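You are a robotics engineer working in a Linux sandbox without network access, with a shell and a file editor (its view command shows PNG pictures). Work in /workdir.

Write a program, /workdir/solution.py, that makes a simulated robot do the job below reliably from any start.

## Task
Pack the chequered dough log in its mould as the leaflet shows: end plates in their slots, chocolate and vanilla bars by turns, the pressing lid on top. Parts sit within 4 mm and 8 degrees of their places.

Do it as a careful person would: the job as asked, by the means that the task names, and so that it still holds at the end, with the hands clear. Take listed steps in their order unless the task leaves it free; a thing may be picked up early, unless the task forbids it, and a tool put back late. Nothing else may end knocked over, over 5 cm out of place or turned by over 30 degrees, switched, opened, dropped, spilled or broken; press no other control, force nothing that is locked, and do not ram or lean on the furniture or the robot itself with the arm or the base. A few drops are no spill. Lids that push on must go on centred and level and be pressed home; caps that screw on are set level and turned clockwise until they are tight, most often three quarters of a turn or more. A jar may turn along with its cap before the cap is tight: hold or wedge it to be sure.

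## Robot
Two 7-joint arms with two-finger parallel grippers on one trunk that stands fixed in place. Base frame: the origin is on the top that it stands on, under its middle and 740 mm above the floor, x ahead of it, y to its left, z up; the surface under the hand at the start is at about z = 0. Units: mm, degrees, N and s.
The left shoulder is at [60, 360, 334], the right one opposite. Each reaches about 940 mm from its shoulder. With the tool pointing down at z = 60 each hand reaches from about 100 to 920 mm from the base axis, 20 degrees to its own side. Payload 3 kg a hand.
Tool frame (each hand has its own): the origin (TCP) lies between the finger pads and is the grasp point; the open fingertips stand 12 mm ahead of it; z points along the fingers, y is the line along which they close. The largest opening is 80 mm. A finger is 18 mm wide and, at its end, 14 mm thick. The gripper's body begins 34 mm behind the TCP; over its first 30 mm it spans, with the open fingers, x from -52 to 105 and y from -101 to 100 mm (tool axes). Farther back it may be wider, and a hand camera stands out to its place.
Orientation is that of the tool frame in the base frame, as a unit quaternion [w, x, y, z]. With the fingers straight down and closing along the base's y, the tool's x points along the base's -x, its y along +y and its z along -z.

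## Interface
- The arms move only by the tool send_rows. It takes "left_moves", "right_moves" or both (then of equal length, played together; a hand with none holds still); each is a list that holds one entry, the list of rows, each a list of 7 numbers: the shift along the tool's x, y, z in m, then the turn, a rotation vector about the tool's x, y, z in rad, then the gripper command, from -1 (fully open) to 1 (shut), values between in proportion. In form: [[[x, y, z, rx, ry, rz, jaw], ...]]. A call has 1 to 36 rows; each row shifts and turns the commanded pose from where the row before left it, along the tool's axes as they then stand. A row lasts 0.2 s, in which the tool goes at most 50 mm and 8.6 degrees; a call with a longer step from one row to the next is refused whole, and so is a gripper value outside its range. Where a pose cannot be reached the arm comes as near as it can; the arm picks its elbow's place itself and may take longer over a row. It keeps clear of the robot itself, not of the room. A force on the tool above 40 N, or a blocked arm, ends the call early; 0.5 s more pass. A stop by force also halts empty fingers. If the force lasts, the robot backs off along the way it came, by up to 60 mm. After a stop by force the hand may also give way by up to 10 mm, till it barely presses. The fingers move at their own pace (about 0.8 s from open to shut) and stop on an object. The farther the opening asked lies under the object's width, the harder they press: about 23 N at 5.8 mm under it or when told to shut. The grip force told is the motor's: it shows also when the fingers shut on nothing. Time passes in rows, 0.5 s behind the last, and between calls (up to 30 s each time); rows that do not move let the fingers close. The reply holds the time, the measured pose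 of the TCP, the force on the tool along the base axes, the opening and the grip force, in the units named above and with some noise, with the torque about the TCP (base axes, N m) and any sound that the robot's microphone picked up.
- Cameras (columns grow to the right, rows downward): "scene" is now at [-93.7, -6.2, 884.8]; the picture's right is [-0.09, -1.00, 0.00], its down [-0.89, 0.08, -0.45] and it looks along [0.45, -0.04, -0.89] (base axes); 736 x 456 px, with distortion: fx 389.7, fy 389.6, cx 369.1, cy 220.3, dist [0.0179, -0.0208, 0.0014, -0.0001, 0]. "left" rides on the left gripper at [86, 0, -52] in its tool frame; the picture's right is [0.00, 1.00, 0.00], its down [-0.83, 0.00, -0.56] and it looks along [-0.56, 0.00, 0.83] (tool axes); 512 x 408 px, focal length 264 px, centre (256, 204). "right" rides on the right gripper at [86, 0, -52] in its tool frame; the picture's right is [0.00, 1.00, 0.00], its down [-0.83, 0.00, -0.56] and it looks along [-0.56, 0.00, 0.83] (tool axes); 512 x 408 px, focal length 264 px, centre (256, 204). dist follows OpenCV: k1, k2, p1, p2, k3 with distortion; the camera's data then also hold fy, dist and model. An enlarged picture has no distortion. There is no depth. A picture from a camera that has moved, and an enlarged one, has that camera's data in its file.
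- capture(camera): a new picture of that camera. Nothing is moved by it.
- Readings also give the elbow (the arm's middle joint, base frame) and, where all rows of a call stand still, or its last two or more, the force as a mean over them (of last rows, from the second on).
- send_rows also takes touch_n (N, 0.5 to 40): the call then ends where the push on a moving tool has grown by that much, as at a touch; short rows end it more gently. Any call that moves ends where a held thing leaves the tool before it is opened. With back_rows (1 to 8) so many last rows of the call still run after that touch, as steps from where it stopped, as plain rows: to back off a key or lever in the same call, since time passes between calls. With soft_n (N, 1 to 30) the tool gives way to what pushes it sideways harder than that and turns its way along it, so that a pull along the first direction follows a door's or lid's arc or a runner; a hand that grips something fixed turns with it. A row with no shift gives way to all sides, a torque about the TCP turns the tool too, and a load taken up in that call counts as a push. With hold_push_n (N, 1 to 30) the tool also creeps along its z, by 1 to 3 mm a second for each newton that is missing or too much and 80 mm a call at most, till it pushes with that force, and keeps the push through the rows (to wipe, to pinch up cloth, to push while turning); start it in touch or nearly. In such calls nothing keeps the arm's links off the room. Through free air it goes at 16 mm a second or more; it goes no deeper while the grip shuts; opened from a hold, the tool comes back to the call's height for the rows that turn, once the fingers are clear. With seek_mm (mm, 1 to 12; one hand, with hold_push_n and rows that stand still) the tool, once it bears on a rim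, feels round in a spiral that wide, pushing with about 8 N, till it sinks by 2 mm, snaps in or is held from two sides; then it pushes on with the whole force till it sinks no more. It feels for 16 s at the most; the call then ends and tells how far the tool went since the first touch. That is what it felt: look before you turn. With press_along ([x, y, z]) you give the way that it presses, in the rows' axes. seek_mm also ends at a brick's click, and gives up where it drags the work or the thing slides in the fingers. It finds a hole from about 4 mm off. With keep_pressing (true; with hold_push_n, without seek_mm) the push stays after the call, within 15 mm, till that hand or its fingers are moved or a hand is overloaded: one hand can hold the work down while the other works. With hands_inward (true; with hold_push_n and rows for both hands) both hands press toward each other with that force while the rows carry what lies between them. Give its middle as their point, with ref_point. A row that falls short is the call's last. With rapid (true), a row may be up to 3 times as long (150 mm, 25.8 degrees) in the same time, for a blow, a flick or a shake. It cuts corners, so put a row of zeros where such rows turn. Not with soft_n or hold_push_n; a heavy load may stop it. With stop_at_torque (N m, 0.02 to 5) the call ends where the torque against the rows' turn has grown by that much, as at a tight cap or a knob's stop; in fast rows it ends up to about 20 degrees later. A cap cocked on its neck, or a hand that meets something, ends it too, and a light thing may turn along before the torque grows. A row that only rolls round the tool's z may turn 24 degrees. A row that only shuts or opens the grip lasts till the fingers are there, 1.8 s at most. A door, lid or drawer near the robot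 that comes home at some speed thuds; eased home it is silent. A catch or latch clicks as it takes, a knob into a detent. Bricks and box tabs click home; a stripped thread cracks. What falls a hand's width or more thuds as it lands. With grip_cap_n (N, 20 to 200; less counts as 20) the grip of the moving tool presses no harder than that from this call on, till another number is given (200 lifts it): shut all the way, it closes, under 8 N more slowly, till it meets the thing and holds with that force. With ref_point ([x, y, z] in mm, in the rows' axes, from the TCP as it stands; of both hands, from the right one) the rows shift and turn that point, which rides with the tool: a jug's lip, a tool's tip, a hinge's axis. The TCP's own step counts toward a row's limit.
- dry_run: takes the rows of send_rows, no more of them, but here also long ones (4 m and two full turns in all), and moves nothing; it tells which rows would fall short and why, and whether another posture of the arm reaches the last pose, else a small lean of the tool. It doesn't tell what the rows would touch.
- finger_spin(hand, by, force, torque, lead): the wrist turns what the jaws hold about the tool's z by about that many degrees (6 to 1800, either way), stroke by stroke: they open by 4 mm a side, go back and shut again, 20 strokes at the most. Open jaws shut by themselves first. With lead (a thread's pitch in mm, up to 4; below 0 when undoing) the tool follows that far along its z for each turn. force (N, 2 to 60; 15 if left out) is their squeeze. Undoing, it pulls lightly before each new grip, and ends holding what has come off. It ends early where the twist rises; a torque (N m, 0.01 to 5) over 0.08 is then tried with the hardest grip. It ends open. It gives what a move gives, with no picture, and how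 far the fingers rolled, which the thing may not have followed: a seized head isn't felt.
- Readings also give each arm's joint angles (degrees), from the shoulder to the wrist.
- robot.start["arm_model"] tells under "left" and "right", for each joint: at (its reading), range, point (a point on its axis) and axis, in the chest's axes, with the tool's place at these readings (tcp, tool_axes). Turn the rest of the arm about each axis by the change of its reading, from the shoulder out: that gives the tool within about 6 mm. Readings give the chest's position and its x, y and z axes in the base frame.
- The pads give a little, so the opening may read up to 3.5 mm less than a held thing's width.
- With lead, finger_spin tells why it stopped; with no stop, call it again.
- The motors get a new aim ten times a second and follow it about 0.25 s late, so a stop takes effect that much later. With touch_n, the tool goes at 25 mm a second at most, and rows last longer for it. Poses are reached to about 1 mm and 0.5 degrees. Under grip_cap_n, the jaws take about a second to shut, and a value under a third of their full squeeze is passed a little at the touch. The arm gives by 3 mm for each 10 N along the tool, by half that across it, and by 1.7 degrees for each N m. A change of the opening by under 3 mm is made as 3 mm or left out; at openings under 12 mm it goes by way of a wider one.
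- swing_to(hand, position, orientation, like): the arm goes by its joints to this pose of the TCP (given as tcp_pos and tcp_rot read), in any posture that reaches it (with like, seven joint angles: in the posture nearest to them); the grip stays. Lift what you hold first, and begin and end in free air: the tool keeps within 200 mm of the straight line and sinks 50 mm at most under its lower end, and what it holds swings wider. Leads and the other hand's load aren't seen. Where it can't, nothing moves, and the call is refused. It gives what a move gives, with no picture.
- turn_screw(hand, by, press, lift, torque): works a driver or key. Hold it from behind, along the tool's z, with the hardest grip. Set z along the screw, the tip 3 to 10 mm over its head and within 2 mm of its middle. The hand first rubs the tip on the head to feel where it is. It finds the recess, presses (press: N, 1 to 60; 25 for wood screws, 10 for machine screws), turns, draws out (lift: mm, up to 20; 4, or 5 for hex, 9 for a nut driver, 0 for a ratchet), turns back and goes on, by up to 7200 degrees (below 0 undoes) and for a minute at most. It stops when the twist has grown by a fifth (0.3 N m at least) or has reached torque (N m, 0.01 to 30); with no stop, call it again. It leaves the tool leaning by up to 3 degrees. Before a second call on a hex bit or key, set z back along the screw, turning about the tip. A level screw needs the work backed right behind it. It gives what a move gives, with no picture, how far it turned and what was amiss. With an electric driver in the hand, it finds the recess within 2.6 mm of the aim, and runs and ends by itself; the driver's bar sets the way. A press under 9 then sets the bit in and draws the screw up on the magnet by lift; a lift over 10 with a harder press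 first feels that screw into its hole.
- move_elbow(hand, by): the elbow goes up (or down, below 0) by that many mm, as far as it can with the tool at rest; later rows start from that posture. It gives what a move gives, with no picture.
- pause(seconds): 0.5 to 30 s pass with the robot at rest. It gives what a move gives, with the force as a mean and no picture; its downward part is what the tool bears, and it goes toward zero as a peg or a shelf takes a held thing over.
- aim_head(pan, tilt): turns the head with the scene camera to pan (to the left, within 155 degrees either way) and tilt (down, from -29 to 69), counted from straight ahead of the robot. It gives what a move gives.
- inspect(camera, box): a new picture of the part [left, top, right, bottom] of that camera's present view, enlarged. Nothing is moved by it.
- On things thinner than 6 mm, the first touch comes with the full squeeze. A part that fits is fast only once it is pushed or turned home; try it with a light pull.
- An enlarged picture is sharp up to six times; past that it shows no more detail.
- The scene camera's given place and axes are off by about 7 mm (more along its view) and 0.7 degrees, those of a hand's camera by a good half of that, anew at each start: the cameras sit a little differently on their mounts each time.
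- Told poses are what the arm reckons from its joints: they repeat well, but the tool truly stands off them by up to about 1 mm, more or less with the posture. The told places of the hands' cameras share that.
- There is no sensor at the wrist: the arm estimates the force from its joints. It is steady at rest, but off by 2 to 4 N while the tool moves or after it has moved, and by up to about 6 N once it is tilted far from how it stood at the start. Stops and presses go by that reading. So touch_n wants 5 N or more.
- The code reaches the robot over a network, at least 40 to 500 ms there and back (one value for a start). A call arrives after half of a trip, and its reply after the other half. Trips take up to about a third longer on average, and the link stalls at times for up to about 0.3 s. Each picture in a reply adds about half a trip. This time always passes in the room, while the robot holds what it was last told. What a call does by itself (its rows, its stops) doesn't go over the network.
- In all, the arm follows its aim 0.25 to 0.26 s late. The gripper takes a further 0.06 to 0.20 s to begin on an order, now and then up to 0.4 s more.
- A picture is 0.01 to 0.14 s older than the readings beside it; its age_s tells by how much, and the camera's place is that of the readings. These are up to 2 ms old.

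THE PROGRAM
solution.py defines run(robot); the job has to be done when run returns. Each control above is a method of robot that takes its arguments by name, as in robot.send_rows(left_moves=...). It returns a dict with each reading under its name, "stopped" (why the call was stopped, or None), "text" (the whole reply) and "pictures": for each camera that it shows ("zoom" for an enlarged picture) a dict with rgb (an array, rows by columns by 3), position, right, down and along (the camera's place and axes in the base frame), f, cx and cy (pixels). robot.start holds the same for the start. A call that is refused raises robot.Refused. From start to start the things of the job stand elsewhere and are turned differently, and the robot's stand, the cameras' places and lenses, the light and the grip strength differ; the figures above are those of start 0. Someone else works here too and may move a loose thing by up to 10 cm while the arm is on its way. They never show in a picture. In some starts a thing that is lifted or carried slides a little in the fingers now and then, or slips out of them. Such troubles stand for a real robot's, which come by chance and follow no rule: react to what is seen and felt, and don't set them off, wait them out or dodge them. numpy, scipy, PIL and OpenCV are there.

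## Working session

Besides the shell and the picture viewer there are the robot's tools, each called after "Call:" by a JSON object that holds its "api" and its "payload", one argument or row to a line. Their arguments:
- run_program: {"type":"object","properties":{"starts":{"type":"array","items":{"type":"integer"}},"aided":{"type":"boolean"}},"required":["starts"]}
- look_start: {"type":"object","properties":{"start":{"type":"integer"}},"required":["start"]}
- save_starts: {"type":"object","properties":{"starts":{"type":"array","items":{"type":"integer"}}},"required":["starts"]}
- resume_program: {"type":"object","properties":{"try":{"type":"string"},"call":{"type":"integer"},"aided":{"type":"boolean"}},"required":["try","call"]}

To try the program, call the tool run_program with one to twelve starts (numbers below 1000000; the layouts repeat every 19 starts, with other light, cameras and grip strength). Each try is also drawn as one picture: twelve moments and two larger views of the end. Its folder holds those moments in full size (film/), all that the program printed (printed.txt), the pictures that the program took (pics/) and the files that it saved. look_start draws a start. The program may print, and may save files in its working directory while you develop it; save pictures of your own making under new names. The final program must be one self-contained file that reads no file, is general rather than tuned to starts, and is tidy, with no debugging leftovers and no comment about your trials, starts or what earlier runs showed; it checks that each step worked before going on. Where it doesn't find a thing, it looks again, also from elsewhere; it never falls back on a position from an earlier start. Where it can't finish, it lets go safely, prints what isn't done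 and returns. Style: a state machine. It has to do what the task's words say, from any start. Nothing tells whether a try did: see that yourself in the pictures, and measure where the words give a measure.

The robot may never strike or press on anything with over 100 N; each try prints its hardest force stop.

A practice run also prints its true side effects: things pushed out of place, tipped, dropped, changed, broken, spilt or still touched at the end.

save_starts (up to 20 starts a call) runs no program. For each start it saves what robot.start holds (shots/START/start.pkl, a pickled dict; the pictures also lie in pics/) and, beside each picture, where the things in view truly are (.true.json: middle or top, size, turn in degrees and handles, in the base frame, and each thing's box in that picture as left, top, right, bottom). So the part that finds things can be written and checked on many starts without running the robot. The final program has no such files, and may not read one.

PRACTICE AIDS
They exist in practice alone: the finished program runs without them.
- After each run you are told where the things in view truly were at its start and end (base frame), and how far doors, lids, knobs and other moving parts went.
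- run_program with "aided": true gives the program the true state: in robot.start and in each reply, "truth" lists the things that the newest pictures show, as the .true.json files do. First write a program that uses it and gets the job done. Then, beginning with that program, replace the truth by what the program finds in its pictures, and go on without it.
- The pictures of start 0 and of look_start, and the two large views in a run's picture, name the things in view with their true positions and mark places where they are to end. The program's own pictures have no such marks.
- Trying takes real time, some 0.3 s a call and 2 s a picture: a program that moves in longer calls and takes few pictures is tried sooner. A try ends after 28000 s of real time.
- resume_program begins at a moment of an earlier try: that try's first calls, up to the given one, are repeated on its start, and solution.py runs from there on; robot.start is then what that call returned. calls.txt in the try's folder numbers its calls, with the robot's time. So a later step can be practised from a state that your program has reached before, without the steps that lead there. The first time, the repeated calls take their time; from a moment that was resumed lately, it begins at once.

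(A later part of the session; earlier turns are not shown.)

```bash
cd /workdir; cat src/g_job.py
```

```text
# ---------------------------------------------------------------- the job

class Job:
    """The state machine: each state is a method that does one step, checks it and gives the next state."""

    MOST_SETBACKS, MOST_ATTEMPTS = 40, 24     # in all, and for one place

    def __init__(self, robot):
        self.robot, self.bench = robot, Bench()
        self.arms, self.scene = [Arm(robot, 'right'), Arm(robot, 'left')], Camera(robot, 'scene')
        self.place = self.plan = None
        self.trail = []        # the tool's way since it shut on a part
        self.doubt = False     # whether something may have changed in the mould
        self.unfound = 0       # how many parts a whole search has failed to find

    def run(self):
        state, setbacks = self.get_bearings, 0
        while state:
            try:
                state = state()
            except (Setback, self.robot.Refused) as trouble:
                print(f'setback in {state.__name__}: {trouble}')
                setbacks += 1
                state = None if state == self.finish else self.recover if setbacks < self.MOST_SETBACKS else self.finish
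        left = [place.name for place in self.bench.open_places()]
        print('not done: ' + ', '.join(left) if left else 'the log is packed')

    # ---- getting about and looking

    def park(self, but=None):
        for arm in self.arms:
            if arm is not but:
                arm.swing(Arm.PARK, self.bench.bulk())

    def stand(self, arm, *way):
        """Swings an arm to the first pose of a way, in a posture from which it can follow the rest."""
        q, obstacles = arm.joints.postures(way[0]), self.bench.bulk()
        margin = arm.follow(q, list(way), obstacles.tall())[0]
        if not (margin > 3).any() or hand_shape(80).bulk.at(*glide(way[:1] + way)).gap(obstacles) < 15:
            raise Setback(f'the {arm.name} arm cannot get there')
        self.park(but=arm)
        arm.swing(q[np.argmin(posture_costs(q, margin))], obstacles)

    def scene_view(self, pan=0.0):
        self.park()
        self.robot.aim_head(pan=pan, tilt=62.0)
        pose = Camera.pose_in(self.robot.capture(camera='scene')['pictures']['scene'])
        return self.scene.look(pose, block(*Bench.AREA.T, (0, 100)), tiles=2)

    def lookouts(self):
        """Views of the bench from one standpoint after another, each with what is known to be in its way."""
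        yield self.scene_view(), [Thing(UPPER_ARM, frame(arm.shoulder)) for arm in self.arms]
        for (x, y, yaw), arm in itertools.product(((360, 200, 90), (400, 380, -90), (380, 100, 0)), self.arms):
            side = np.sign(arm.shoulder[1])
            with contextlib.suppress(Setback):
                self.stand(arm, flat(x, side * y, 330, side * yaw) @ DOWNWARD)
                yield arm.look(carry(arm.pose, block((-500, 100), (-400, 400), (330, 331))), tiles=2), [arm.hand]

    def look_round(self, arm, spot, yaw, points):
        """Three views of some points, from a hand that turns over a spot."""
        way, views = [flat(*spot[:2], height, yaw + by) @ DOWNWARD for height, by in ((220, -80), (160, 0), (170, 80))], []
        self.stand(arm, *way)
        for pose in way:
            arm.move(pose, step=35)
            views.append(arm.look(points))
        return views

    def examine(self, shape, spot):
        """Seeks a fallen part about a spot, with whichever hand can turn over it."""
        arms = sorted(self.arms, key=lambda arm: -spot[1] * arm.shoulder[1])
        for shift, yaw, arm in itertools.product((0 * X, 60 * X, -60 * X), (0, 90, -90, 180), arms):
            with contextlib.suppress(Setback):
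                views = self.look_round(arm, spot + shift, yaw, block(*around(spot, 90).T, (0, 100)))
                part = seek_tumbled(shape, views, around(spot, 70), self.bench.things())
                self.bench.loose += [part] if part else []
                return

    def calibrate(self, arm):
        """Finds the mould and the correction of an arm's camera from three sides of the mould."""
        mould = self.bench.mould
        views = self.look_round(arm, mould.pose[:3, 3], 0, mould.bulk.corners)
        if correct_camera(mould, views, (10, 10, 0.001, 0.001, 0.001, 3)) < 0.7:
            raise Setback(f'the {arm.name} camera does not show the mould where it was')

    def see_part(self, view):
        """Fits the part that is to be picked anew; gives by how many mm or degrees it is off from before."""
        part, before = self.plan.part, self.plan.part.pose
        if settle(part, [view], self.bench.things(part) + [self.plan.arm.hand]) < SURE:
            part.pose = before
            self.bench.take(part)
            return np.inf
        return max(apart(before, part.pose))

    def see_held(self, view):
        """Finds how the part sits in the fingers."""
        plan = self.plan
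        plan.part.pose = plan.arm.pose @ inverse(plan.grip)
        if settle_held(plan.part, view, plan.arm.hand) < (SURE if plan.arm.holds else 0.8):
            raise Setback(f'the {plan.part.shape.name} has slipped')
        plan.grip = inverse(plan.part.pose) @ plan.arm.pose

    def see_mould(self, views, cover):
        """Fits the mould anew; gives the motion from where it was thought to be."""
        mould = self.bench.mould
        known, others = mould.pose, self.bench.things(mould) + cover
        mould.pose = flat(*known[:2, 3], 0, yaw_of(known))
        if fit(mould, views, others, (3, 3, 0.7, 0.01, 0.01, 1), (3, 2, 1.2, 0.8)) < SURE:
            found = seek(MOULD, views[0], around(known[:3, 3], 120), cover)
            if not found:
                mould.pose = known
                raise Setback('the mould is not where it was')
            mould.pose = nearest_twin(found[0].pose, known)
        return mould.pose @ inverse(known)

    # ---- the states

    def get_bearings(self):
        """Finds the mould and the leaflet, corrects the cameras on the mould, and takes stock."""
        bench = self.bench
        for view, cover in self.lookouts():
            found = seek(MOULD, view, np.array([[200, -400], [560, 400]]), cover)
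            bench.fixtures += seek(LEAFLET, view, np.array([[380, -500], [720, 500]]), found + cover, bench.missing(LEAFLET))
            if found:
                break
        else:
            return self.finish
        bench.mould = Thing(MOULD, nearest_twin(found[0].pose, flat(0, 0, 0, 90)))
        for arm in self.arms:
            self.calibrate(arm)
        if view.camera is self.scene:
            correct_camera(bench.mould, [view], np.full(6, 0.001))
        for leaflet in bench.all_of(LEAFLET):
            settle(leaflet, [view], [bench.mould])
        bench.take_stock(view, cover)
        return self.search if bench.missing(BOARD) else self.choose

    def search(self):
        """Looks from one place after another till the boards and all parts that are still to be packed are known."""
        bench, searched = self.bench, collections.defaultdict(list)
        for count, (view, cover) in enumerate(self.lookouts()):
            bench.take_stock(view, cover)
            for shape in [shape for shape in [PLATE] + [VANILLA, CHOCOLATE] * (count > 1) if bench.missing(shape) > 0]:
                searched[shape].append(bench.patch_of(shape, view, cover, searched[shape]))
                self.examine(shape, searched[shape][-1])
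            if not bench.shortfall() and not bench.missing(BOARD):
                break
        self.unfound = bench.shortfall()
        self.doubt = self.unfound > 0 and self.plan is not None
        return self.choose

    def choose(self):
        """Ticks off a part that sits in its place, or plans how to get one there."""
        bench = self.bench
        if not bench.open_places():
            return self.finish
        self.place = place = bench.open_places()[0]
        self.unfound = min(self.unfound, bench.shortfall())
        if self.doubt or bench.shortfall() > self.unfound:
            return self.revisit if self.doubt else self.search
        strays = [part for part in bench.all_of(place.shape) if bench.in_mould(part)]
        if strays and bench.fits(place, strays[0]):
            bench.loose.remove(strays[0])
            place.sits = inverse(bench.mould.pose) @ strays[0].pose
            return self.choose
        bench.tried[place] += 1
        if bench.tried[place] > self.MOST_ATTEMPTS:
            return self.finish
        parts, seat = strays or bench.all_of(place.shape), bench.aim(place)
        plan = (strays and lane_push(bench, self.arms, strays[0], place)) or best_plan(bench, self.arms, parts, seat)
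        if place.shape is PLATE:
            plan = plan or best_plan(bench, self.arms, parts, bench.ledge(place), PINCHES)
        elif not plan or bench.tried[place] % 5 == 0:
            plan = best_nudge(bench, self.arms, parts, seat) or plan
        elif plan.cost > AWKWARD:
            plan = best_nudge(bench, self.arms, parts, seat, plan.cost) or plan
        if not plan:
            return self.revisit if strays and self.plan else self.search
        self.plan = plan
        bench.tried[plan.manner] += 1
        return self.approach

    def approach(self):
        """Brings the hand over the part, and looks at that and its neighbours."""
        bench, plan = self.bench, self.plan
        arm, part = plan.arm, plan.part
        self.park(but=arm)
        arm.swing(plan.posture, bench.bulk())
        arm.ready_jaws(plan.opening)
        area = around(part.pose[:3, 3], 130)
        view = arm.look(block(*area.T, (0, 60)))
        off = self.see_part(view)
        bench.take_stock(view, [arm.hand], area)
        self.doubt = bench.in_mould(part) and (isinstance(plan, Push) or part not in bench.loose)
        if off > 20 or part not in bench.loose:
            return self.choose
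        self.vet_plan()
        return self.close_in if plan.opening else self.nudge

    def close_in(self):
        """Lines the hand up on the part by sight, from near."""
        plan = self.plan
        for _ in range(3):
            plan.arm.move(plan.way_in()[1], step=30)
            off = self.see_part(plan.arm.look(plan.part.bulk.grown(15).corners))
            if off > 25:
                raise Setback(f'the {plan.part.shape.name} is no longer where it was')
            self.vet_plan()
            if off < 3:
                break
        return self.nudge if isinstance(plan, Push) else self.grasp

    def vet_plan(self):
        plan, obstacles = self.plan, self.bench.bulk(self.plan.part)
        if plan.pick_gap(obstacles) < 0.5 or not plan.arm.can_follow(plan.way_ahead(obstacles)):
            raise Setback(f'the {plan.arm.name} hand has no room at the {plan.part.shape.name}')

    def nudge(self):
        """Shoves or drags the part to where it is better placed, and looks where it has got to."""
        bench, plan = self.bench, self.plan
        arm, part = plan.arm, plan.part
        near, start, *way, back, clear, far = plan.way_ahead(bench.bulk(part))
        arm.move(near, between(near, start, 0.5))
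        arm.ease(start)
        arm.set_jaws(plan.shut)
        if 'left the tool' in (arm.try_move(*way, touch_n=7) or '') and arm.holds:     # a bar that rolls in the fingers sets this off
            arm.try_move(*way, touch_n=7)
        arm.set_jaws(plan.opening)
        short = frame((*(arm.pose - way[-1])[:2, 3], 0))
        part.pose, part.seen_from = short @ plan.track()[-1], np.inf
        arm.move(*arm.commanded @ inverse(way[-1]) @ [back, clear], step=12)
        arm.try_move(short @ far)
        area = around(part.pose[:3, 3], 130)
        bench.take_stock(arm.look(block(*area.T, (0, 60))), [arm.hand], area)
        return self.choose

    def grasp(self):
        """Takes the part and lifts it."""
        bench, plan = self.bench, self.plan
        arm, part = plan.arm, plan.part
        arm.move(backed(plan.grasp, 24))
        arm.ease(plan.grasp)
        plan.grip = inverse(part.pose) @ backed(arm.pose, 0, -plan.aside)
        way_up = plan.way_up()
        self.trail = [plan.grasp, *way_up]
        bench.take(part)
        arm.set_jaws(plan.hold.shut)
        arm.move(way_up[0], step=8)
        arm.move(way_up[1], step=20)
        self.see_held(arm.look(part.shape.bulk.grown(15).at(arm.pose @ inverse(plan.grip)).corners))
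        return self.bring

    def bring(self):
        """Carries the part to just over the mould, and lines it up there by sight."""
        plan = self.plan
        arm, part = plan.arm, plan.part
        self.trail += plan.way_over(arm.commanded)
        arm.move(*self.trail[3:], step=22)
        height = 6 + (RIM if part.shape is PLATE else PLATE_TOP)
        for _ in range(3):
            arm.move(plan.level(plan.seat @ plan.grip, height), step=12)
            part.pose = arm.pose @ inverse(plan.grip)
            view = arm.look(bulk_of([part, self.bench.mould]).corners)
            self.see_held(view)
            plan.seat = self.see_mould([view], [part, arm.hand]) @ plan.seat
            if max(apart(arm.pose, at_height(plan.seat @ plan.grip, arm.pose[2, 3]))) < 2.5:
                return self.lower
        raise Setback(f'the {part.shape.name} does not keep still in the fingers')

    def lower(self):
        """Lowers the part to its seat and lets go."""
        bench, plan = self.bench, self.plan
        arm, drop = plan.arm, plan.drop(bench.bulk())
        if drop > LONGEST_DROP:
            raise Setback(f'the {plan.part.shape.name} has slid too far in the fingers')
        release = raised(plan.seat @ plan.grip, drop)
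        off_wall = frame(-0.06 * self.place.pose[1, 3] * bench.mould.pose[:3, 1])
        arm.move(at_height(off_wall @ release, arm.commanded[2, 3]))
        arm.ease(raised(off_wall @ release, 13))
        arm.move(raised(release, 12))
        arm.ease(release)
        self.doubt = plan.hold not in PINCHES
        self.let_go(arm)
        bench.loose += [] if self.doubt else [Thing(PLATE, plan.seat, tumbled=True)]
        return self.check if self.doubt else self.choose

    def let_go(self, arm):
        arm.set_jaws(self.plan.hold.loose)
        self.trail = []
        arm.move(raised(arm.commanded, 25), step=10)
        arm.move(at_height(arm.commanded, max(arm.pose[2, 3], PLATE_TOP + 50)))

    def revisit(self):
        """Brings a hand over the mould for another look into it."""
        mould = self.bench.mould.pose
        self.stand(self.plan.arm, *[overlook(mould @ frame((0, aside, 0)), mould @ TWINS[1]) for aside in (0, 60, -60)])
        return self.check

    def check(self):
        """Looks into the mould from two sides, for the part that is in turn."""
        bench, arm = self.bench, self.plan.arm
        lane, views = self.place.pose[1, 3], []
        for aside in (lane, 60 if lane < 1 else -60):
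            arm.try_move(overlook(bench.mould.pose @ frame((0, aside, 0)), arm.commanded))
            views.append(arm.look(bench.mould.bulk.corners))
        self.see_mould(views, [Thing(self.place.shape, bench.aim(self.place))])
        bench.review_mould(views)
        self.doubt = False
        return self.choose

    def recover(self):
        """Puts back what is still held, and gets the hand clear for a new look."""
        if self.plan:
            arm = self.plan.arm
            self.doubt |= np.linalg.norm((arm.pose - self.bench.mould.pose)[:2, 3]) < 130 and bool(self.trail)
            arm.try_move(backed(arm.pose, 25), at_height(backed(arm.pose, 25), max(arm.pose[2, 3] + 25, CHECK)), step=12)
        if self.trail:
            self.put_back()
        return self.choose if all(arm.camera.corrected for arm in self.arms) else self.get_bearings

    def put_back(self):
        """Goes back the way that the part came and opens there; a little higher if the part may have fallen."""
        plan, (start, *way) = self.plan, self.trail
        arm = plan.arm
        reached = int(np.argmin([np.linalg.norm((pose - arm.pose)[:2, 3]) + apart(pose, arm.pose)[1] for pose in way[1:]]))
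        arm.move(*[max(pose, plan.level(pose, CARRY), key=lambda T: T[2, 3]) for pose in way[reached + 1:0:-1]], step=22)
        arm.try_move(raised(start, 25), touch_n=7)
        if arm.holds:
            arm.try_move(raised(start, 1), touch_n=7)
        self.let_go(arm)

    def finish(self):
        if self.trail:
            self.put_back()
        self.park()


def run(robot):
    Job(robot).run()
```

```bash
cd /workdir; echo == 131; grep -n "" runs/041_start131/log.txt | sed -n 1,70p | cut -c1-220
```

```text
== 131
1:get_bearings #0 t=0 cpu=1 None
2:   v10 settle mould 0.91 at [362.4  54.4   3.8] moved [-5.6  7.6  3.8 -0.  -0.  -0.3]   
3:   v10 settle leaflet 0.88 at [524.5  15.4   6.1] moved [ 2.2 -9.6  6.1 -0.   0.   0.7]   
4:   #13 swing right [-44. -24.  97. 131.  32.  50. 111.] off 1.0
5:   #14 r to [362.4  54.4 220. ] off [0.  0.1 0.1] [-0.1 -0.1 -0. ] F [0.6, -2.0, -0.4] w 80.0 0.1
6:   #16 r to [362.4  54.4 160. ] off [ 0.2 -0.1 -0.2] [0.1 0.2 0.2] F [1.2, -2.4, 1.1] w 80.0 0.0
7:   #18 r to [362.4  54.4 170. ] off [-0.  -0.2 -0.5] [-0.1  0.2  0.2] F [0.8, -2.0, 1.0] w 80.0 0.0
8:   v15 correct_camera mould 0.92 at [370.7  49.5  -0. ] moved [-4.8 -8.3 -3.8  0.   0.   0.2] err [ 0.7 -0.5 -0. ] -0.1 tilt 0.0/0  [ 0.  -4.8  4.2  0.   0.3  0.2]
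9:   #24 swing left [-11. -15.  57. 146.  19.  44. -49.] off 2.6
10:   #25 l to [370.7  49.5 220. ] off [-0.2  0.7  0. ] [-0.2  0.1 -0. ] F [-0.4, 1.3, 1.1] w 80.0 0.1
11:   #27 l to [370.7  49.5 160. ] off [-0.4 -0.7  0.7] [-0.2 -0.2  0.1] F [-0.3, 1.8, 0.9] w 80.0 0.0
12:   #29 l to [370.7  49.5 170. ] off [-0.   0.3  0.1] [-0.4 -0.2  0.1] F [-0.6, 0.7, -0.2] w 80.0 0.0
13:   v26 correct_camera mould 0.51 at [379.8  52.2  -0. ] moved [ 2.7 -9.1  0.  -0.  -0.   0.5] err [ 9.8  2.2 -0. ] 0.4 tilt 0.0/0  [ 0.1  0.6 -1.9 -0.2 -0.1 -0. ]
14:  !! Setback('the left camera does not show the mould where it was')
15:recover #30 t=47 cpu=11 None
16:get_bearings #30 t=47 cpu=11 None
17:   v38 settle mould 0.90 at [362.4  54.4   3.8] moved [-5.6  7.6  3.8 -0.  -0.  -0.3]   
18:   #41 swing right [-44. -24.  97. 131.  32.  50. 111.] off 1.4
19:   #42 r to [362.4  54.4 220. ] off [ 0.1  0.3 -0.1] [-0.1 -0.2 -0.3] F [3.0, -3.1, 1.3] w 80.0 0.0
20:   #44 r to [362.4  54.4 160. ] off [-0.1 -0.2 -0.2] [-0.2 -0.2 -0.2] F [0.9, -2.1, 2.1] w 80.0 0.1
21:   #46 r to [362.4  54.4 170. ] off [ 0.1  0.7 -0.7] [-0.2  0.  -0.1] F [2.0, -2.3, 0.8] w 80.0 0.0
22:   v43 correct_camera mould 0.92 at [370.9  49.7   0. ] moved [-4.7 -8.6 -3.8 -0.   0.   0.5] err [ 0.9 -0.3  0. ] 0.2 tilt 0.0/0  [-0.1 -4.9  4.4 -0.   0.5 -0.1]
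23:   #52 swing left [-11. -15.  57. 146.  19.  44. -49.] off 2.3
24:   #53 l to [370.9  49.7 220. ] off [-0.2  0.5 -0. ] [-0.2 -0.   0.1] F [-0.3, 0.8, 0.8] w 80.0 0.0
25:   #55 l to [370.9  49.7 160. ] off [-0.1  0.4  0.2] [0.1 0.  0.3] F [-0.2, -0.8, 2.4] w 80.0 0.1
26:   #57 l to [370.9  49.7 170. ] off [-0.8  0.2 -0.6] [ 0.2 -0.  -0.3] F [-0.3, -1.1, 0.8] w 80.0 0.0
27:   v54 correct_camera mould 0.52 at [376.4  51.8  -0. ] moved [ 2.2 -5.5 -0.   0.   0.   0.2] err [ 6.4  1.8 -0. ] 0.4 tilt 0.0/0  [-3.5  1.  -1.9 -0.1 -0.   0. ]
28:  !! Setback('the left camera does not show the mould where it was')
29:recover #58 t=93 cpu=20 None
30:get_bearings #58 t=93 cpu=20 None
31:   v66 settle mould 0.91 at [362.4  54.4   3.7] moved [-5.6  7.6  3.7 -0.  -0.  -0.3]   
32:   #69 swing right [-44. -24.  97. 131.  32.  50. 111.] off 1.3
33:   #70 r to [362.4  54.4 220. ] off [0.4 0.2 0.4] [0.2 0.  0.4] F [2.4, -3.3, 1.6] w 80.0 0.1
34:   #72 r to [362.4  54.4 160. ] off [0.2 0.5 0.3] [-0.1 -0.1  0.5] F [1.7, -2.3, 2.7] w 80.0 0.1
35:   #74 r to [362.4  54.4 170. ] off [-0.5  0.1  0.2] [-0.2 -0.1  0.3] F [-1.2, -0.2, 2.6] w 80.0 0.0
36:   v71 correct_camera mould 0.92 at [370.8  49.6  -0. ] moved [-4.7 -8.4 -3.7 -0.   0.   0.2] err [ 0.8 -0.4 -0. ] -0.1 tilt 0.0/0  [ 0.4 -4.9  4.3 -0.   0.3  0.2]
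37:   #80 swing left [-11. -15.  57. 146.  19.  44. -49.] off 2.7
38:   #81 l to [370.8  49.6 220. ] off [-0.1  0.2  0.1] [-0.2 -0.  -0.3] F [1.4, 0.5, 0.4] w 80.0 0.0
39:   #83 l to [370.8  49.6 160. ] off [-0.2 -0.2 -1.1] [0.2 0.1 0. ] F [-1.2, 0.8, 2.7] w 80.0 0.1
40:   #85 l to [370.8  49.6 170. ] off [ 0.6 -0.  -0.4] [0. 0. 0.] F [-1.7, 1.4, 0.0] w 80.0 0.1
41:   v82 correct_camera mould 0.92 at [371.6  49.5  -0. ] moved [-0.2 -0.9 -0.   0.  -0.   0.3] err [ 1.6 -0.5 -0. ] 0.2 tilt 0.0/0  [-8.6  1.  -1.3 -0.4 -0.1  0.3]
42:   v66 correct_camera mould 0.91 at [371.6  49.5  -0. ] moved [ 0.  0.  0. -0.  0. -0.] err [ 1.6 -0.5 -0. ] 0.2 tilt 0.0/0  [ 5.7 -9.2  7.3 -0.1 -0.  -0.5]
43:   v66 settle leaflet 0.81 at [535.9  11.3   0.6] moved [ 4.7 11.2 -5.4  0.   0.   0.7]   
44:   v66 settle board 0.91 at [368.8 325.9   0. ] moved [ 4.2  3.2  0.  -0.   0.   1.9] err [ 0.8 -1.1 -5. ] -0.1 tilt 0.0/0  
45:   v66 settle board 0.70 at [ 365.1 -211.7   -0.1] moved [-5.2  6.5 -0.1  0.   0.   0.2] err [  5.1  -1.7 -12.1] 0.2 tilt 0.0/0  
46:   v66 settle end plate 0.92 at [ 463.5 -266.1   50.9] moved [ 3.2  6.8 -0.  -0.   0.   6.1] err [ 3.5 -1.1 -0.1] 0.1 tilt 0.0/0  
47:   v66 settle end plate 0.96 at [ 404.2 -267.    50.9] moved [-7.4 -3.4 -0.  -0.  -0.  -5.3] err [ 4.2 -2.  -0.1] 0.7 tilt 0.0/0  
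48:   v66 settle vanilla bar 0.97 at [ 292.3 -131.3   18.9] moved [-2.7  2.7  0.  -0.1 -0.  -0.3] err [ 2.3 -1.3 -0.1] -0.3 tilt 0.1/0  
49:   v66 settle vanilla bar 0.97 at [ 317.6 -316.    18.9] moved [-3.2  8.2  9.9  0.   0.   1.7] err [ 2.6 -1.  -0.1] -0.3 tilt 0.0/0  
50:   v66 settle vanilla bar 0.97 at [ 251.1 -173.5   18.9] moved [ 2.4 -2.1  0.   0.1  0.   3.7] err [ 2.1 -1.5 -0.1] -0.3 tilt 0.1/0  
51:   v66 settle vanilla bar 0.89 at [ 234.5 -247.3   18.9] moved [ 4.1  2.2  0.   0.   0.  -2.8] err [ 2.5 -1.3 -0.1] 0.2 tilt 0.0/0  
52:   v66 settle vanilla bar 0.39 at [ 576.7 -600.8    9. ] moved [-5.3  2.2 -0.   0.  -0.   0.3] err [ 261.7 -285.8  -10. ] -17.7 tilt 0.0/0  
53:   v66 settle chocolate bar 1.00 at [368.  326.2  19. ] moved [-1.7 -3.1 -0.   0.   0.  -1. ] err [ 0.  -0.8  0. ] -0.0 tilt 0.0/0  
54:   v66 settle chocolate bar 1.00 at [431.3 264.7  19. ] moved [ 1.2 -3.1 -0.   0.   0.  -2.7] err [ 1.3 -0.3  0. ] 0.3 tilt 0.0/0  
55:   v66 settle chocolate bar 1.00 at [287.5 369.4  19. ] moved [-0.7  0.3  0.  -0.   0.  -2.1] err [ 0.5 -0.6  0. ] -0.1 tilt 0.0/0  
56:   v66 settle chocolate bar 0.94 at [499.5 399.   19. ] moved [ 1.8 -0.1  0.  -0.  -0.  -2.5] err [ 0.5 -1.   0. ] -0.5 tilt 0.0/0  
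57:   v66 settle chocolate bar 0.43 at [300.9  66.5   9. ] moved [ 4.4  1.3  0.  -0.  -0.   2.4] err [  57.9 -163.5  -10. ] 19.4 tilt 0.0/0  
58:   v66 settle chocolate bar 0.48 at [232.2 425.3   9. ] moved [-15.6   4.2  -0.   -0.    0.    6.7] err [-54.8  55.3 -10. ] 16.7 tilt 0.0/0  
59:   v66 settle chocolate bar 0.94 at [244.  229.7  19. ] moved [14.6 -0.5 10.  -0.  -0.  -0.7] err [ 1.  -0.3  0. ] 0.3 tilt 0.0/0  
60:   v66 settle pressing lid 0.56 at [ 376.4 -113.9   37.9] moved [-0.1  4.7 10.  20.1  0.4 -4.3] err [-21.6   2.1   9.9] 0.9 tilt 20.1/0  
61:   v66 settle pressing lid 0.47 at [ 258.1 -153.1   27.9] moved [-2.2 -5.4 -0.  -0.1 -0.  -0. ] err [-139.9  -37.1   -0.1] 75.0 tilt 0.1/0  
62:   v66 settle pressing lid 0.73 at [ 281.3 -108.8   42.5] moved [ -9.7   4.2  14.6 -41.    1.5   0.5] err [-116.7    7.2   14.5] 84.9 tilt 41.0/0  
63:   v66 settle pressing lid 0.37 at [ 282.7 -292.7   27.9] moved [ 8.2  1.1 -0.  -0.   0.   6.3] err [-115.3 -176.7   -0.1] 81.3 tilt 0.0/0  
64:   v66 settle pressing lid 0.47 at [ 273.8 -679.7   18. ] moved [ 0.3 -0.8  0.  -0.   0.   0.2] err [-124.2 -563.7  -10. ] -4.8 tilt 0.1/0  
65:   v66 settle pressing lid 0.45 at [ 364.6 -281.    27.9] moved [ 3.3  0.7 -0.  -0.   0.  -3.2] err [ -33.4 -165.    -0.1] -48.2 tilt 0.0/0  
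66:   v66 settle pressing lid 0.57 at [ 272.5 -548.6   18. ] moved [-3.6  0.5  0.   0.1  0.  -0.1] err [-125.5 -432.6  -10. ] -5.1 tilt 0.1/0  
67:choose #86 t=138 cpu=61 None
68:   plan right [ 463.5 -266.1   50.9] cost 3 [ 0.  0. 33.  0.  0.  0.] 15 0
69:approach #86 t=138 cpu=62 end plate 1
70:   #90 swing right [ 14. -26.   1. 154.   0.  52. -76.] off 0.9
```

```bash
cd /workdir; cat dev/debug.py
```

```text
# ======== development only
import time, pickle, traceback
np.set_printoptions(precision=1, suppress=True, linewidth=200)
LOG = open('log.txt', 'w'); DBG = {'truth': None, 'n': 0, 'clock': 0, 'fits': []}
def log(*a): print(*a, file=LOG, flush=True)
def six(T): return np.array([*T[:3, 3], *turn_vector(T[:3, :3])])
KIND = {'chocolate dough bar': CHOCOLATE, 'vanilla dough bar': VANILLA, 'end plate': PLATE, 'pressing lid': LID, 'log mould': MOULD, 'dough bar board': BOARD, 'mould parts board': BOARD}
def err(t):
    c = [q for q in DBG['truth'] or [] if KIND.get(q['name']) and KIND[q['name']].name == t.shape.name]
    if not c: return ''
    q = min(c, key=lambda q: np.linalg.norm(np.array(q['centre']) - t.pose[:3, 3]))
    return f"err {t.pose[:3,3] - q['centre'] + (0, 0, 43 * (t.shape is MOULD))} {(yaw_of(t.pose) - q['yaw'] + 90) % 180 - 90:.1f} tilt {tilt_of(t.pose):.1f}/{q['tilt']}"
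class Spy:
    def __init__(s, r): s.r = r; s.start = r.start; s.Refused = r.Refused
    def __getattr__(s, name):
        def call(**kw):
            try: r = getattr(s.r, name)(**kw)
            except s.Refused as e: log('   REFUSED', name, str(e)[:200], kw if name == 'swing_to' else ''); raise
            DBG['n'] += 1
            DBG['clock'] = r.get('clock', DBG['clock'])
            if 'truth' in r and r.get('pictures'): DBG['truth'] = r['truth']
            DBG['last'] = r if 'clock' in r else DBG.get('last')
            if r.get('stopped'): log('   STOPPED', name, r['stopped'])
            if name == 'dry_run': log('   dry', r['text'][:200])
            return r
        return call
def wrap(owner, name, after):
    f = getattr(owner, name) if owner else globals()[name]
    def g(*a, **k):
        r = f(*a, **k); after(r, *a, **k); return r
    g.__name__ = name
    setattr(owner, name, g) if owner else globals().__setitem__(name, g)
wrap(Job, 'examine', lambda r, job, shape, spot: log('   examined', shape.name, spot))
def after_move(r, arm, *way, **k):
    L = DBG['last']; e = arm.pose @ inverse(way[-1])
    log(f"   #{DBG['n']} {arm.name[0]} to {way[-1][:3,3]} off {arm.pose[:3,3] - way[-1][:3,3]} {turn_vector(e[:3,:3])} F {L[arm.name + '_wrist_force']} w {arm.width} {L[arm.name + '_grasp_force']}")
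wrap(Arm, 'try_move', after_move)
wrap(Arm, 'swing', lambda r, arm, goal, o: np.abs(goal - Arm.PARK).max() > 1 and log(f"   #{DBG['n']} swing {arm.name} {goal.round()} off {np.abs(arm.q - goal).max():.1f}"))
def drawn(view, t, others):
    im = view.__dict__.setdefault('im', np.clip(view.rgb - 8, 0, 255).astype('u1')[:, :, ::-1].copy())
    P, N, off, c, g = view.match(t, others, 1.0)
    for q, k in zip(view.pixels(carry(inverse(view.pose), P))[0], (c > FAINT) & (np.abs(off) < .3 + .6 * g)):
        cv2.circle(im, (int(q[0] * 16), int(q[1] * 16)), 14, (0, 255, 0) if k else (0, 0, 255), -1, cv2.LINE_AA, shift=4)
    cv2.imwrite(f'v{view.n:03d}.jpg', im)
wrap(View, '__init__', lambda r, v, *a: setattr(v, 'n', DBG['n']))
DEPTH = [0]
def traced(name, views_of, others_of):
    f = globals()[name]
    def g(t, *a, **k):
        DEPTH[0] += 1; first = t.pose
        try: r = f(t, *a, **k)
        finally: DEPTH[0] -= 1
        if not DEPTH[0]:
            v = views_of(a)[0]; drawn(v, t, others_of(a))
            log(f"   v{v.n} {name} {t.shape.name} {r:.2f} at {t.pose[:3,3]} moved {six(inverse(t.pose if first is None else first) @ t.pose)} {err(t)}", 'TUMBLED' * t.tumbled, six(v.camera.fix).round(2) if name == 'correct_camera' else '')
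            DBG['fits'].append((v.n, name, t.shape.name, first, t.pose, v.camera.fix, [(o.shape.name, o.pose) for o in others_of(a)]))
        return r
    globals()[name] = g
traced('best_fit', lambda a: a[0], lambda a: a[1]); traced('fit', lambda a: a[0], lambda a: a[1]); traced('settle', lambda a: a[0], lambda a: a[1])
traced('settle_held', lambda a: [a[0]], lambda a: [a[1]]); traced('correct_camera', lambda a: a[0], lambda a: [])
wrap(Job, 'choose', lambda r, job: r.__name__ == 'approach' and (lambda p: log('   plan', p.arm.name, p.part.pose[:3, 3], f'cost {p.cost:.0f}', *((type(p).__name__, six(p.track()[-1]), p.yaw, p.lean, p.rise) if isinstance(p, Push) else (six(p.grip @ DOWNWARD), p.opening, p.aside))))(job.plan))
def state(name):
    f = getattr(Job, name)
    def g(self):
        log(f"{name} #{DBG['n']} t={DBG['clock']:.0f} cpu={time.process_time():.0f}", self.place and self.place.name)
        try: return f(self)
        except Exception as e: log('  !!', repr(e)); raise
    g.__name__ = name; setattr(Job, name, g)
for n in ('get_bearings', 'search', 'choose', 'approach', 'close_in', 'grasp', 'bring', 'lower', 'check', 'recover', 'finish', 'nudge', 'put_back', 'revisit'):
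    if hasattr(Job, n): state(n)
def run(robot):
    job = Job(Spy(robot))
    try: job.run()
    except Exception: log(traceback.format_exc()); print(traceback.format_exc()[-600:])
    pickle.dump(DBG['fits'], open('fits.pkl', 'wb'))
```

```bash
cd /workdir; cat src/c_vision.py
```

```text
# ---------------------------------------------------------------- seeing

class Camera:
    """One of the robot's cameras, with the correction that takes its told pose to its true one."""

    def __init__(self, robot, name):
        self.robot, self.name, self.fix, self.corrected = robot, name, np.eye(4), False
        picture = robot.start['pictures'][name]
        self.size = np.array(picture['rgb'].shape[1::-1])
        self.f, self.centre = picture['f'], np.array([picture['cx'], picture['cy']])

    @staticmethod
    def pose_in(picture):
        axes = np.stack([picture['right'], picture['down'], picture['along']], 1)
        return frame(picture['position'], Rotation.from_matrix(axes).as_matrix())

    def look(self, pose, points, tiles=1):
        """An enlarged view of the points from where the camera stands, pieced from tiles x tiles pictures."""
        local = carry(inverse(pose), points)
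        pixels = self.centre + self.f * local[:, :2] / np.maximum(local[:, 2:], 1)
        low, high = np.clip([pixels.min(0), pixels.max(0)], 0, self.size)
        span = self.size * np.clip(((high - low) / self.size).max(), 0.2, 1)
        low = np.clip((low + high - span) / 2, 0, self.size - span)
        tile = span / tiles * (1.04 if tiles > 1 else 1)
        corners = [low + (span - tile) * k / max(tiles - 1, 1) for k in np.ndindex(tiles, tiles)]
        return View(self, [self.robot.inspect(camera=self.name, box=[*map(float, c), *map(float, c + tile)])['pictures']['zoom']
                           for c in corners])


class View:
    """Enlarged pictures from one standpoint, joined into one."""

    def __init__(self, camera, pictures):
        self.camera, self.told, self.f = camera, Camera.pose_in(pictures[0]), pictures[0]['f']
        scales = [self.f / p['f'] for p in pictures]
        firsts = np.array([[-p['cx'] * s, -p['cy'] * s] for p, s in zip(pictures, scales)])
        lasts = firsts + [np.array(p['rgb'].shape[1::-1]) * s for p, s in zip(pictures, scales)]
        self.centre, self.size = -firsts.min(0), (lasts.max(0) - firsts.min(0)).round().astype(int)
        rgb = np.zeros((*self.size[::-1], 3), np.float32)
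        for p, s, first in zip(pictures, scales, firsts):
            place = np.hstack([np.eye(2) * s, (first + self.centre + (s - 1) / 2)[:, None]])
            tile = cv2.warpAffine(np.float32(p['rgb']) + 1, place, tuple(self.size.tolist()), borderValue=(-1e6,) * 3)
            shared = (tile[..., 0] > 0) & (rgb[..., 0] > 0)
            gain = np.median(rgb[shared] / tile[shared], axis=0) if shared.any() else 1
            rgb = np.where(tile > 0, tile * gain, rgb)
        self.rgb = cv2.GaussianBlur(rgb, (0, 0), 0.7) + 8

    @property
    def pose(self):
        return self.told @ self.camera.fix

    def pixels(self, local):
        """Where points given in the camera's frame lie in the picture, and whether they are in it."""
        at = self.centre - 0.5 + self.f * local[..., :2] / np.maximum(local[..., 2:], 1)
        return at, ((at > 2) & (at < self.size - 3)).all(-1) & (local[..., 2] > 1)

    def shows(self, points):
        return self.pixels(carry(inverse(self.pose), points))[1]

    def glow(self, shape, points, others, blur):
        """How strongly a shape's colour shows about each point, with some other things left out of the picture."""
        image, local = np.log(self.rgb) @ np.float32(shape.tint), carry(inverse(self.pose), points)
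        image = np.maximum(image - np.median(image), 0) ** 2
        for other in others:
            at = self.pixels(carry(inverse(self.pose) @ other.pose, other.shape.edges.point))[0]
            outline = cv2.convexHull(at.clip(-1e4, 1e4).astype(np.int32))
            cv2.polylines(cv2.fillConvexPoly(image, outline, 0), [outline], True, 0, 12)
        at, seen = self.pixels(local)
        at = (at * seen[:, None]).astype(int)
        return np.sqrt(cv2.GaussianBlur(image, (0, 0), blur * self.f / np.median(local[:, 2].clip(100)))[at[:, 1], at[:, 0]]) * seen

    def likeness(self, shape, poses, margin):
        """For each pose, how well the picture stands out inside the shape's outline: 1 at best."""
        poses = (inverse(self.pose) @ poses).astype(np.float32)
        image = cv2.GaussianBlur(np.log(self.rgb), (0, 0), margin / 2.5 * self.f / np.median(poses[:, 2, 3].clip(100)))
        image = image if shape.tint is None else (image @ np.float32(shape.tint))[..., None]
        ground = np.percentile(image[::8, ::8][self.rgb[::8, ::8, 1] > 9], 0 if shape in FIXTURES else 35)
        e, scores = shape.outline, []
        for part in np.array_split(poses, len(poses) // 2000 + 1):
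            R, t = part[:, :3, :3].swapaxes(1, 2), part[:, :3, 3]
            a, b = e.facing(-apply(R, t))
            rim = a * b < 0
            out = unit(e.first * np.abs(b)[..., None] + e.second * np.abs(a)[..., None])
            at, seen = self.pixels(np.stack([e.point - margin * out, e.point + margin * out]) @ R + t[:, None])
            at, seen = np.rint(at * seen[..., None]).astype(int), seen.all(0) & rim
            inner, outer = image[at[..., 1], at[..., 0]]
            step = np.linalg.norm(inner - outer, axis=-1) / 2 if shape.tint is None else (inner - np.maximum(outer, ground))[..., 0]
            scores.append(np.sum(np.tanh(step / 0.25) * seen, 1) / np.maximum(seen.sum(1), 0.8 * rim.sum(1) + 1e-6))
        return np.concatenate(scores)

    def match(self, thing, others, reach):
        """Seeks the thing's visible edges within reach of where its pose puts them.

        Gives the edge points, the direction across each, how far off the edge shows, its contrast and a pixel's size there.
        """
        e, T, eye = thing.shape.edges, thing.pose, self.pose[:3, 3]
        a, b = e.facing(carry(inverse(T), eye))
        rim = a * b < 0
        use = rim | ((a > 0) & (b > 0) & (dot(e.first, e.second) < 0.85) & thing.shape.creases)
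        points, along, outward = carry(T, e.point[use]), e.along[use] @ T[:3, :3].T, (e.first + e.second)[use] @ T[:3, :3].T
        across = np.cross(along, unit(points - eye))
        ok = self.shows(points) & (np.linalg.norm(across, axis=1) > 0.25)
        across = unit(across * np.sign(dot(across, outward) + 1e-9)[:, None])
        ok[ok] = ~thing.hides(points[ok] + 0.1 * unit(outward[ok]), eye, 0.0)
        ok[ok] = ~self.inside(thing, points[ok])
        for other in others:
            behind = 30.0 * (other.shape is thing.shape)     # against its own kind, an edge does not show
            ok[ok] = ~other.hides(points[ok] + behind * unit(points[ok] - eye), eye, behind / 20 - 0.3)
        points, along, across = points[ok], along[ok], across[ok]
        grain = carry(inverse(self.pose), points)[:, 2] / self.f
        if not len(points):
            return points, across, grain, grain, grain
        reach = reach + 1.5 * grain[:, None]
        offsets = reach * np.linspace(-1, 1, 25)
        width = np.maximum(reach / 12, 0.8 * grain[:, None])
        spots = (points[:, None, None, None] + across[:, None, None, None] * (offsets[..., None] + width[..., None] * SIGNS)[..., None, None]
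                 + along[:, None, None, None] * np.linspace(-1.2, 1.2, 4)[:, None])
        at = self.pixels(carry(inverse(self.pose), spots))[0].astype(np.float32)
        colour = cv2.remap(self.rgb, at.reshape(len(points), -1, 2), None, cv2.INTER_LINEAR, borderMode=cv2.BORDER_REPLICATE)
        colour = colour.reshape(*at.shape[:-1], 3).mean(3)
        step = (colour[:, :, 0] - colour[:, :, 1]) / colour.mean((1, 2))[:, None]
        strength = np.linalg.norm(step, axis=2)
        if thing.shape.tint is not None:
            strength = np.maximum(0.12 * strength + step @ (thing.shape.tint - np.mean(thing.shape.tint)), 0)
        peak = (strength[:, 1:-1] >= strength[:, :-2]) & (strength[:, 1:-1] > strength[:, 2:])
        k = np.argmax(peak * strength[:, 1:-1] * np.exp(-1.5 * np.linspace(-1, 1, 25)[1:-1] ** 2), 1) + 1
        i = np.arange(len(points))
        before, best, after = strength[i, k - 1], strength[i, k], strength[i, k + 1]
        found = offsets[i, k] + reach[:, 0] / 24 * np.clip((before - after) / np.minimum(before - 2 * best + after, -1e-9), -1, 1)
        return points, across, found, best * peak.any(1), grain

    @staticmethod
    def inside(thing, points):
        """Which points lie where two of the thing's own solids join."""
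        local = carry(inverse(thing.pose), points)
        return sum(((local @ f[:, :3].T + f[:, 3]).max(1) < 0.05).astype(int) for f in thing.shape.faces) > 1


FAINT = 0.03     # the least contrast that counts as an edge


def fit(thing, views, others, spread, reaches=(6, 4, 2.5, 1.5, 1, 0.7), camera_spread=None):
    """Moves a thing till its edges lie on those in the views; gives the share of its visible edges that then do.

    spread tells how far it may be from its first pose, along and about its own axes;
    with camera_spread the camera's correction is found as well. Blur may make an outline a little fat or thin all round.
    """
    first, camera = thing.pose, views[0].camera
    swell = 1e-4 if thing.shape.creases else 0.3
    stiffness = np.array([*spread, *(camera_spread or [1e-4] * 6), swell]) ** -2.0
    for reach in reaches:
        rows, found, grain = [], [], []
        for view in views:
            points, across, offset, contrast, size = view.match(thing, others, reach)
            keep = contrast > FAINT
            terms = []
            for T, sign in ((thing.pose, 1), (view.pose, -1)):
                n = across[keep] @ T[:3, :3]
                terms += [sign * n, sign * np.radians(np.cross(carry(inverse(T), points[keep]), n))]
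            rows.append(np.hstack(terms + [size[keep, None]]))
            found.append(offset[keep])
            grain.append(size[keep])
        J, found, grain = np.vstack(rows), np.concatenate(found), np.concatenate(grain)
        moved = inverse(first) @ thing.pose, np.eye(4) if camera_spread is None else camera.fix
        so_far = np.concatenate([(*T[:3, 3], *turn_vector(T[:3, :3])) for T in moved] + [(0,)])
        change = np.zeros(13)
        for round_ in range(8):
            tolerance = np.maximum(0.12 + 0.4 * grain, reach / (2 + round_))
            weight = 1 / (1 + ((found - J @ change) / tolerance) ** 2) / (2 * tolerance) ** 2
            change = np.linalg.solve(J.T @ (J * weight[:, None]) + np.diag(stiffness), J.T @ (weight * found) - stiffness * so_far)
        thing.pose = thing.pose @ frame(change[:3], turn_by(change[3:6]))
        if camera_spread is not None:
            camera.fix = camera.fix @ frame(change[6:9], turn_by(change[9:12]))
    return support(thing, views, others)


def support(thing, views, others):
    """The share of the thing's visible edges that the views bear out."""
    good = count = 0
    for view in views:
        _, _, offset, contrast, grain = view.match(thing, others, 1.0)
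        pixels = (offset / grain)[contrast > FAINT]
        swell = np.clip(np.median(pixels), -1.5, 0.5) if len(pixels) and not thing.shape.creases else 0
        good += np.sum((contrast > FAINT) & (np.abs(offset - swell * grain) < 0.3 + 0.6 * grain))
        count += len(offset)
    return good / max(count, 25)


SURE = 0.6                  # the support from which a thing counts as seen
FREE = 3, 3, 3, 4, 4, 4     # the spread of a pose about which nothing is taken for granted


def best_fit(thing, views, others, starts, schedules=((1.0, 1.0, 0.7), (3.5, 2.5, 1.5, 1.0, 0.7)), lead=0.0):
    """Fits a thing from one first pose and spread after another, to the nearest edges and to the strongest.

    Keeps the best fit, where an earlier start has a lead over a later one, and gives its support.
    """
    share, best, to_beat = -1.0, thing.pose, -1.0
    for start, spread in starts:
        for reaches in schedules:
            thing.pose = start
            again = fit(thing, views, others, spread, reaches)
            if again > to_beat:
                share, best, to_beat = again, thing.pose, again + 0.02
        to_beat = share + 0.02 + lead
        if to_beat > 0.97:
            break
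    thing.pose, thing.seen_from = best, apart(views[0].pose, best)[0]
    return share


def come_to_rest(shape, pose, ground):
    """How a part that is set down level at a pose would lie on the ground there."""
    x, y = shape.bulk.halves[0, :2] - 1.5
    foot = np.array([(u, v, 0) for u in np.linspace(-x, x, 40) for v in np.linspace(-y, y, 4)])
    level = at_height(levelled(pose), max(pose[2, 3] - shape.height - 3, 3))
    plane = linprog(Z, -(foot + Z), -ground.top(carry(level, foot)), bounds=(None, None)).x
    along, up = unit((1, 0, plane[0])), unit((-plane[0], -plane[1], 1))
    return at_height(level, plane[2] + shape.height / up[2]) @ frame(R=np.stack([along, np.cross(up, along), up], 1))


def resting_poses(shape, pose, eye, ground):
    """The ways that a part may lie on the ground and show to an eye about where the pose does."""
    def on_ray(z):
        return frame((pose[:3, 3] - eye) * (z - pose[2, 3]) / (pose[2, 3] - eye[2])) @ pose

    def rests():
        levels = ground.top(ground.poses[:, :3, 3])[np.linalg.norm((ground.poses - pose)[:, :2, 3], axis=1) < 200]
        heights = sorted({shape.height + 5 * round(level / 5) for level in (0, *levels) if level < 110}, key=lambda z: abs(z - pose[2, 3]))
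        for shift, z in itertools.product((0 * X, 6 * X, -6 * X, 5 * Y, -5 * Y, 14 * X, -14 * X), heights):
            rest = come_to_rest(shape, on_ray(z) @ frame(shift), ground)
            if abs(rest[2, 3] - z) < 12 and tilt_of(rest) < 40:
                yield frame(on_ray(rest[2, 3])[:3, 3], rest[:3, :3])
        if np.linalg.norm(pose[:3, 3] - eye) < 350:     # from near, the size tells the height even if the ground is misjudged
            poses = [levelled(on_ray(shape.height + level)) for level in (0, BOARD_TOP)]
            yield from (rest for rest in poses if shape.bulk.at(rest).gap(ground) > -7)

    found = []
    for rest in rests():
        if all(max(apart(rest, other)) > 3 for other in found):
            found.append(rest)
            yield rest


def settle(thing, views, others):
    """Fits a thing that is known to a centimetre or two; gives its support."""
    shape, first, view = thing.shape, thing.pose, views[0]

    def lined_up(pose, xs, ys, yaws):
        poses = pose @ np.array([flat(x, y, 0, yaw) for x in xs for y in ys for yaw in yaws])
        return poses[view.likeness(shape, poses, 2 * (ys[1] - ys[0])).argmax()]

    def fixture_starts():
        level, spread = at_height(levelled(first), 0), (10, 10, 0.3 if view.camera.corrected else 15, 0.01, 0.01, 4)
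        return (level, spread), (lined_up(level, range(-24, 25, 3), range(-24, 25, 3), (-3, 0, 3)), spread)

    def resting_starts():
        for rest in [first] if shape is PLATE else resting_poses(shape, first, view.pose[:3, 3], bulk_of(others)):
            pose = lined_up(rest, range(-8, 9, 2), np.arange(-9, 10, 1.5), range(-8, 9, 2))
            shifts = (-4, 4) if apart(view.pose, pose)[0] < 200 else ()
            for start in pose, rest, *[pose @ frame((x, 0, 0)) for x in shifts]:
                yield start, (5, 5, 0.2, 0.3, 0.2, 4) if tilt_of(rest) < 2 else (5, 5, 0.7, 2, 1.5, 4)

    if shape in FIXTURES:
        return best_fit(thing, views, others, fixture_starts(), [(10, 7, 5, 3, 2, 1.2, 0.8)])
    if thing.tumbled:     # one view cannot tell how it is turned
        return best_fit(thing, views, others, [(first, (1, 1, 1, 0.3, 0.3, 0.3))])
    share, eye = best_fit(thing, views, others + stands_of(thing), resting_starts()), carry(inverse(first), view.pose[:3, 3])
    if shape is PLATE and abs(eye[1]) < 10 and np.linalg.norm(eye) < 200:     # edge on, a shift along its width doesn't show
        thing.pose = thing.pose @ frame(X * carry(inverse(thing.pose), first[:3, 3]))
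    return share


def settle_held(part, view, hand):
    """Fits a part that is held, and may have slid or swung between the fingers; gives its support."""
    held, grip, corners = Thing(SQUEEZED.get(part.shape, part.shape), part.pose), inverse(part.pose) @ hand.pose, part.shape.bulk.corners
    by_edges = abs(grip[0, 1]) > 0.7
    spread = (0.5, 2, 2, 2, 0.7, 0.7) if by_edges else (3, 0.5, 1, 0.7, 1.5, 0.7)

    def starts():
        yield part.pose, spread
        if part.shape is PLATE:
            yield raised(part.pose, -15), spread
        pivot = flat(*grip[:3, 3].clip(corners.min(0), corners.max(0)), 90 * by_edges)
        poses = part.pose @ pivot @ np.array([frame(R=turn(Y, pitch)) @ frame((x, 0, z)) for pitch in range(-60, 61, 3)
                                              for x in range(-30, 31, 2) for z in range(-20, 5, 2)]) @ inverse(pivot)
        yield poses[view.likeness(held.shape, poses, 2).argmax()], spread

    share = best_fit(held, [view], [hand], starts(), lead=0.1 * (by_edges or part.shape is PLATE))     # there, many poses look alike
    part.pose = held.pose
    return share


def hue(views, points, others):
    """The log ratios of red to green and green to blue at those of the points that nothing hides; 0 if all are hidden."""
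    colours = []
    for view in views:
        at, seen = view.pixels(carry(inverse(view.pose), points))
        for other in others:
            seen &= ~other.hides(points, view.pose[:3, 3], 0.0)
        colours += [view.rgb[row, column] for column, row in at[seen].round().astype(int)]
    return np.median(-np.diff(np.log(colours)), 0) if colours else np.zeros(2)


def correct_camera(mould, views, spread):
    """Finds the correction of the views' camera on the mould; gives the mould's support."""
    seen, view = Thing(MOULD, mould.pose), views[0]
    settle(seen, [view], [])
    mould.pose = at_height(seen.pose, 0) if spread[0] > 1 else mould.pose
    view.camera.fix = inverse(view.told) @ frame((mould.pose - seen.pose)[:3, 3]) @ view.pose
    share = fit(mould, views, [], spread, (14, 10, 7, 5, 3.5, 2.5, 1.5, 1, 0.7, 0.7), camera_spread=(5, 5, 5, 0.5, 0.5, 0.5))
    view.camera.corrected = share > SURE
    return share


def grid(area, step, heights):
    """Points all over an area (low and high x and y) at some heights."""
    return np.array(list(itertools.product(np.arange(*area[:, 0], step), np.arange(*area[:, 1], step), heights)), float)


def placed(rotations, positions):
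    """The poses of each rotation at each position."""
    poses = np.tile([frame(R=R) for R in rotations], (len(positions), 1, 1, 1))
    poses[..., :3, 3] = positions[:, None]
    return poses.reshape(-1, 4, 4)


def seek(shape, view, area, others, most=1, level=None):
    """Up to so many things of a shape that the view shows in an area, beside the others.

    They are sought on the table and the boards, or else at a given level.
    """
    step, yaws = {MOULD: (10, range(0, 180, 10)), LEAFLET: (14, range(-120, -59, 4)), BOARD: (12, range(55, 126, 5)),
                  PLATE: (10, range(0, 180, 12)), LID: (9, range(0, 180, 10))}.get(shape, (7, range(0, 180, 8)))
    spots = grid(area, step, [0])
    if shape not in FIXTURES:
        spots[:, 2] = shape.height + (level or bulk_of([other for other in others if other.shape is BOARD]).top(spots + 5 * Z))
    spots = spots[view.shows(spots)]
    if most < 1 or not len(spots):
        return []
    poses = placed(turn(Z, np.array(yaws)), spots)
    scores, sure, likely = view.likeness(shape, poses, 0.7 * step), [], {}
    poses, scores = poses[scores > 0.4], scores[scores > 0.4]
    for _ in range(most + 14):
        if len(sure) == most or not len(poses):
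            break
        thing = Thing(shape, poses[scores.argmax()])
        far, height = thing.bulk.distance(poses[:, :3, 3]) > step, thing.pose[2, 3]
        poses, scores = poses[far], scores[far]
        known = others + sure + list(likely)
        belief = sighting(thing, view, known) if stands_free(thing, view, known, 12) else 0
        belief -= max(thing.pose[2, 3] - height - 10, 0) / 25     # one thing seldom lies on another
        if belief > 0.25:
            sure.append(thing)
        elif belief > 0:
            likely[thing] = belief
    return (sure + sorted(likely, key=likely.get, reverse=True))[:most]


def seek_tumbled(shape, views, area, others):
    """A part that has fallen and lies anyhow in an area, from views from several sides; or None."""
    def likeness(poses, margin):
        return sum(view.likeness(shape, poses, margin) for view in views)

    def starts(poses, scores, chance=np.random.default_rng(0)):
        for _ in range(5):
            pose = poses[scores.argmax()]
            scores[(np.abs(dot(poses[:, :3, 0], pose[:3, 0])) > 0.9) & (np.abs(dot(poses[:, :3, 1], pose[:3, 1])) > 0.9)] = -9
            for margin in (7, 5, 3.5, 2.5):
                offsets = chance.normal(size=(1000, 6)) * margin * (0.7, 0.7, 0.7, 1.2, 1.2, 1.2)
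                near = pose @ np.array([frame(p, R) for p, R in zip(offsets[:, :3], turn_by(offsets[:, 3:]))])
                best = offsets[np.argsort(likeness(near, margin))[-8:]].mean(0)
                pose = pose @ frame(best[:3], turn_by(best[3:]))
            yield pose, FREE

    points, attitudes = grid(area, 7, range(3, 125, 7)), Rotation.random(6000, random_state=0).as_matrix()
    attitudes = attitudes[(attitudes[:, 1, 0] > 0) & (attitudes[:, 2, 2] > (shape is not PLATE) * np.abs(attitudes[:, 2, 1]))]
    glow = sum(view.glow(shape, points, [other for other in others if other.shape in (shape, LEAFLET)], 10) for view in views)
    poses = placed(attitudes, points[np.argsort(glow)[-50:]])
    part = Thing(shape, None, tumbled=True)
    if best_fit(part, views, others, starts(poses, likeness(poses, 7))) < 0.7:
        return None
    part.pose = raised(part.pose, -np.clip(part.bulk.gap(bulk_of(others) + TABLE), -1.5, 1.5))
    return part


def stands_free(thing, view, others, play):
    """Whether a thing would be in plain view, and not inside another."""
    shown, whole = (len(view.match(thing, cover, 1.0)[0]) for cover in (others, []))
    return shown > 0.5 * whole and thing.bulk.gap(bulk_of(others)) > -play


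def sighting(thing, view, others):
    """Fits a thing to a view, and tells by how much its edges and its colour show better than they have to."""
    share = settle(thing, [view], others)
    colour = view.likeness(thing.shape, thing.pose[None], 4)[0]
    least, both = (0.35, 0.85) if thing.shape is BOARD else (0.4, 1.1) if thing.shape in FIXTURES else (0.5, 1.35)
    belief = share + colour - both if min(share, colour) > least else -1
    if thing.shape in (CHOCOLATE, VANILLA):     # close beside its like, a bar's colour doesn't stand out
        belief = max(belief, 3 * (share - 0.92))
    return belief if stands_free(thing, view, others, 4 + 20 * (thing.shape in FIXTURES)) else -1
```

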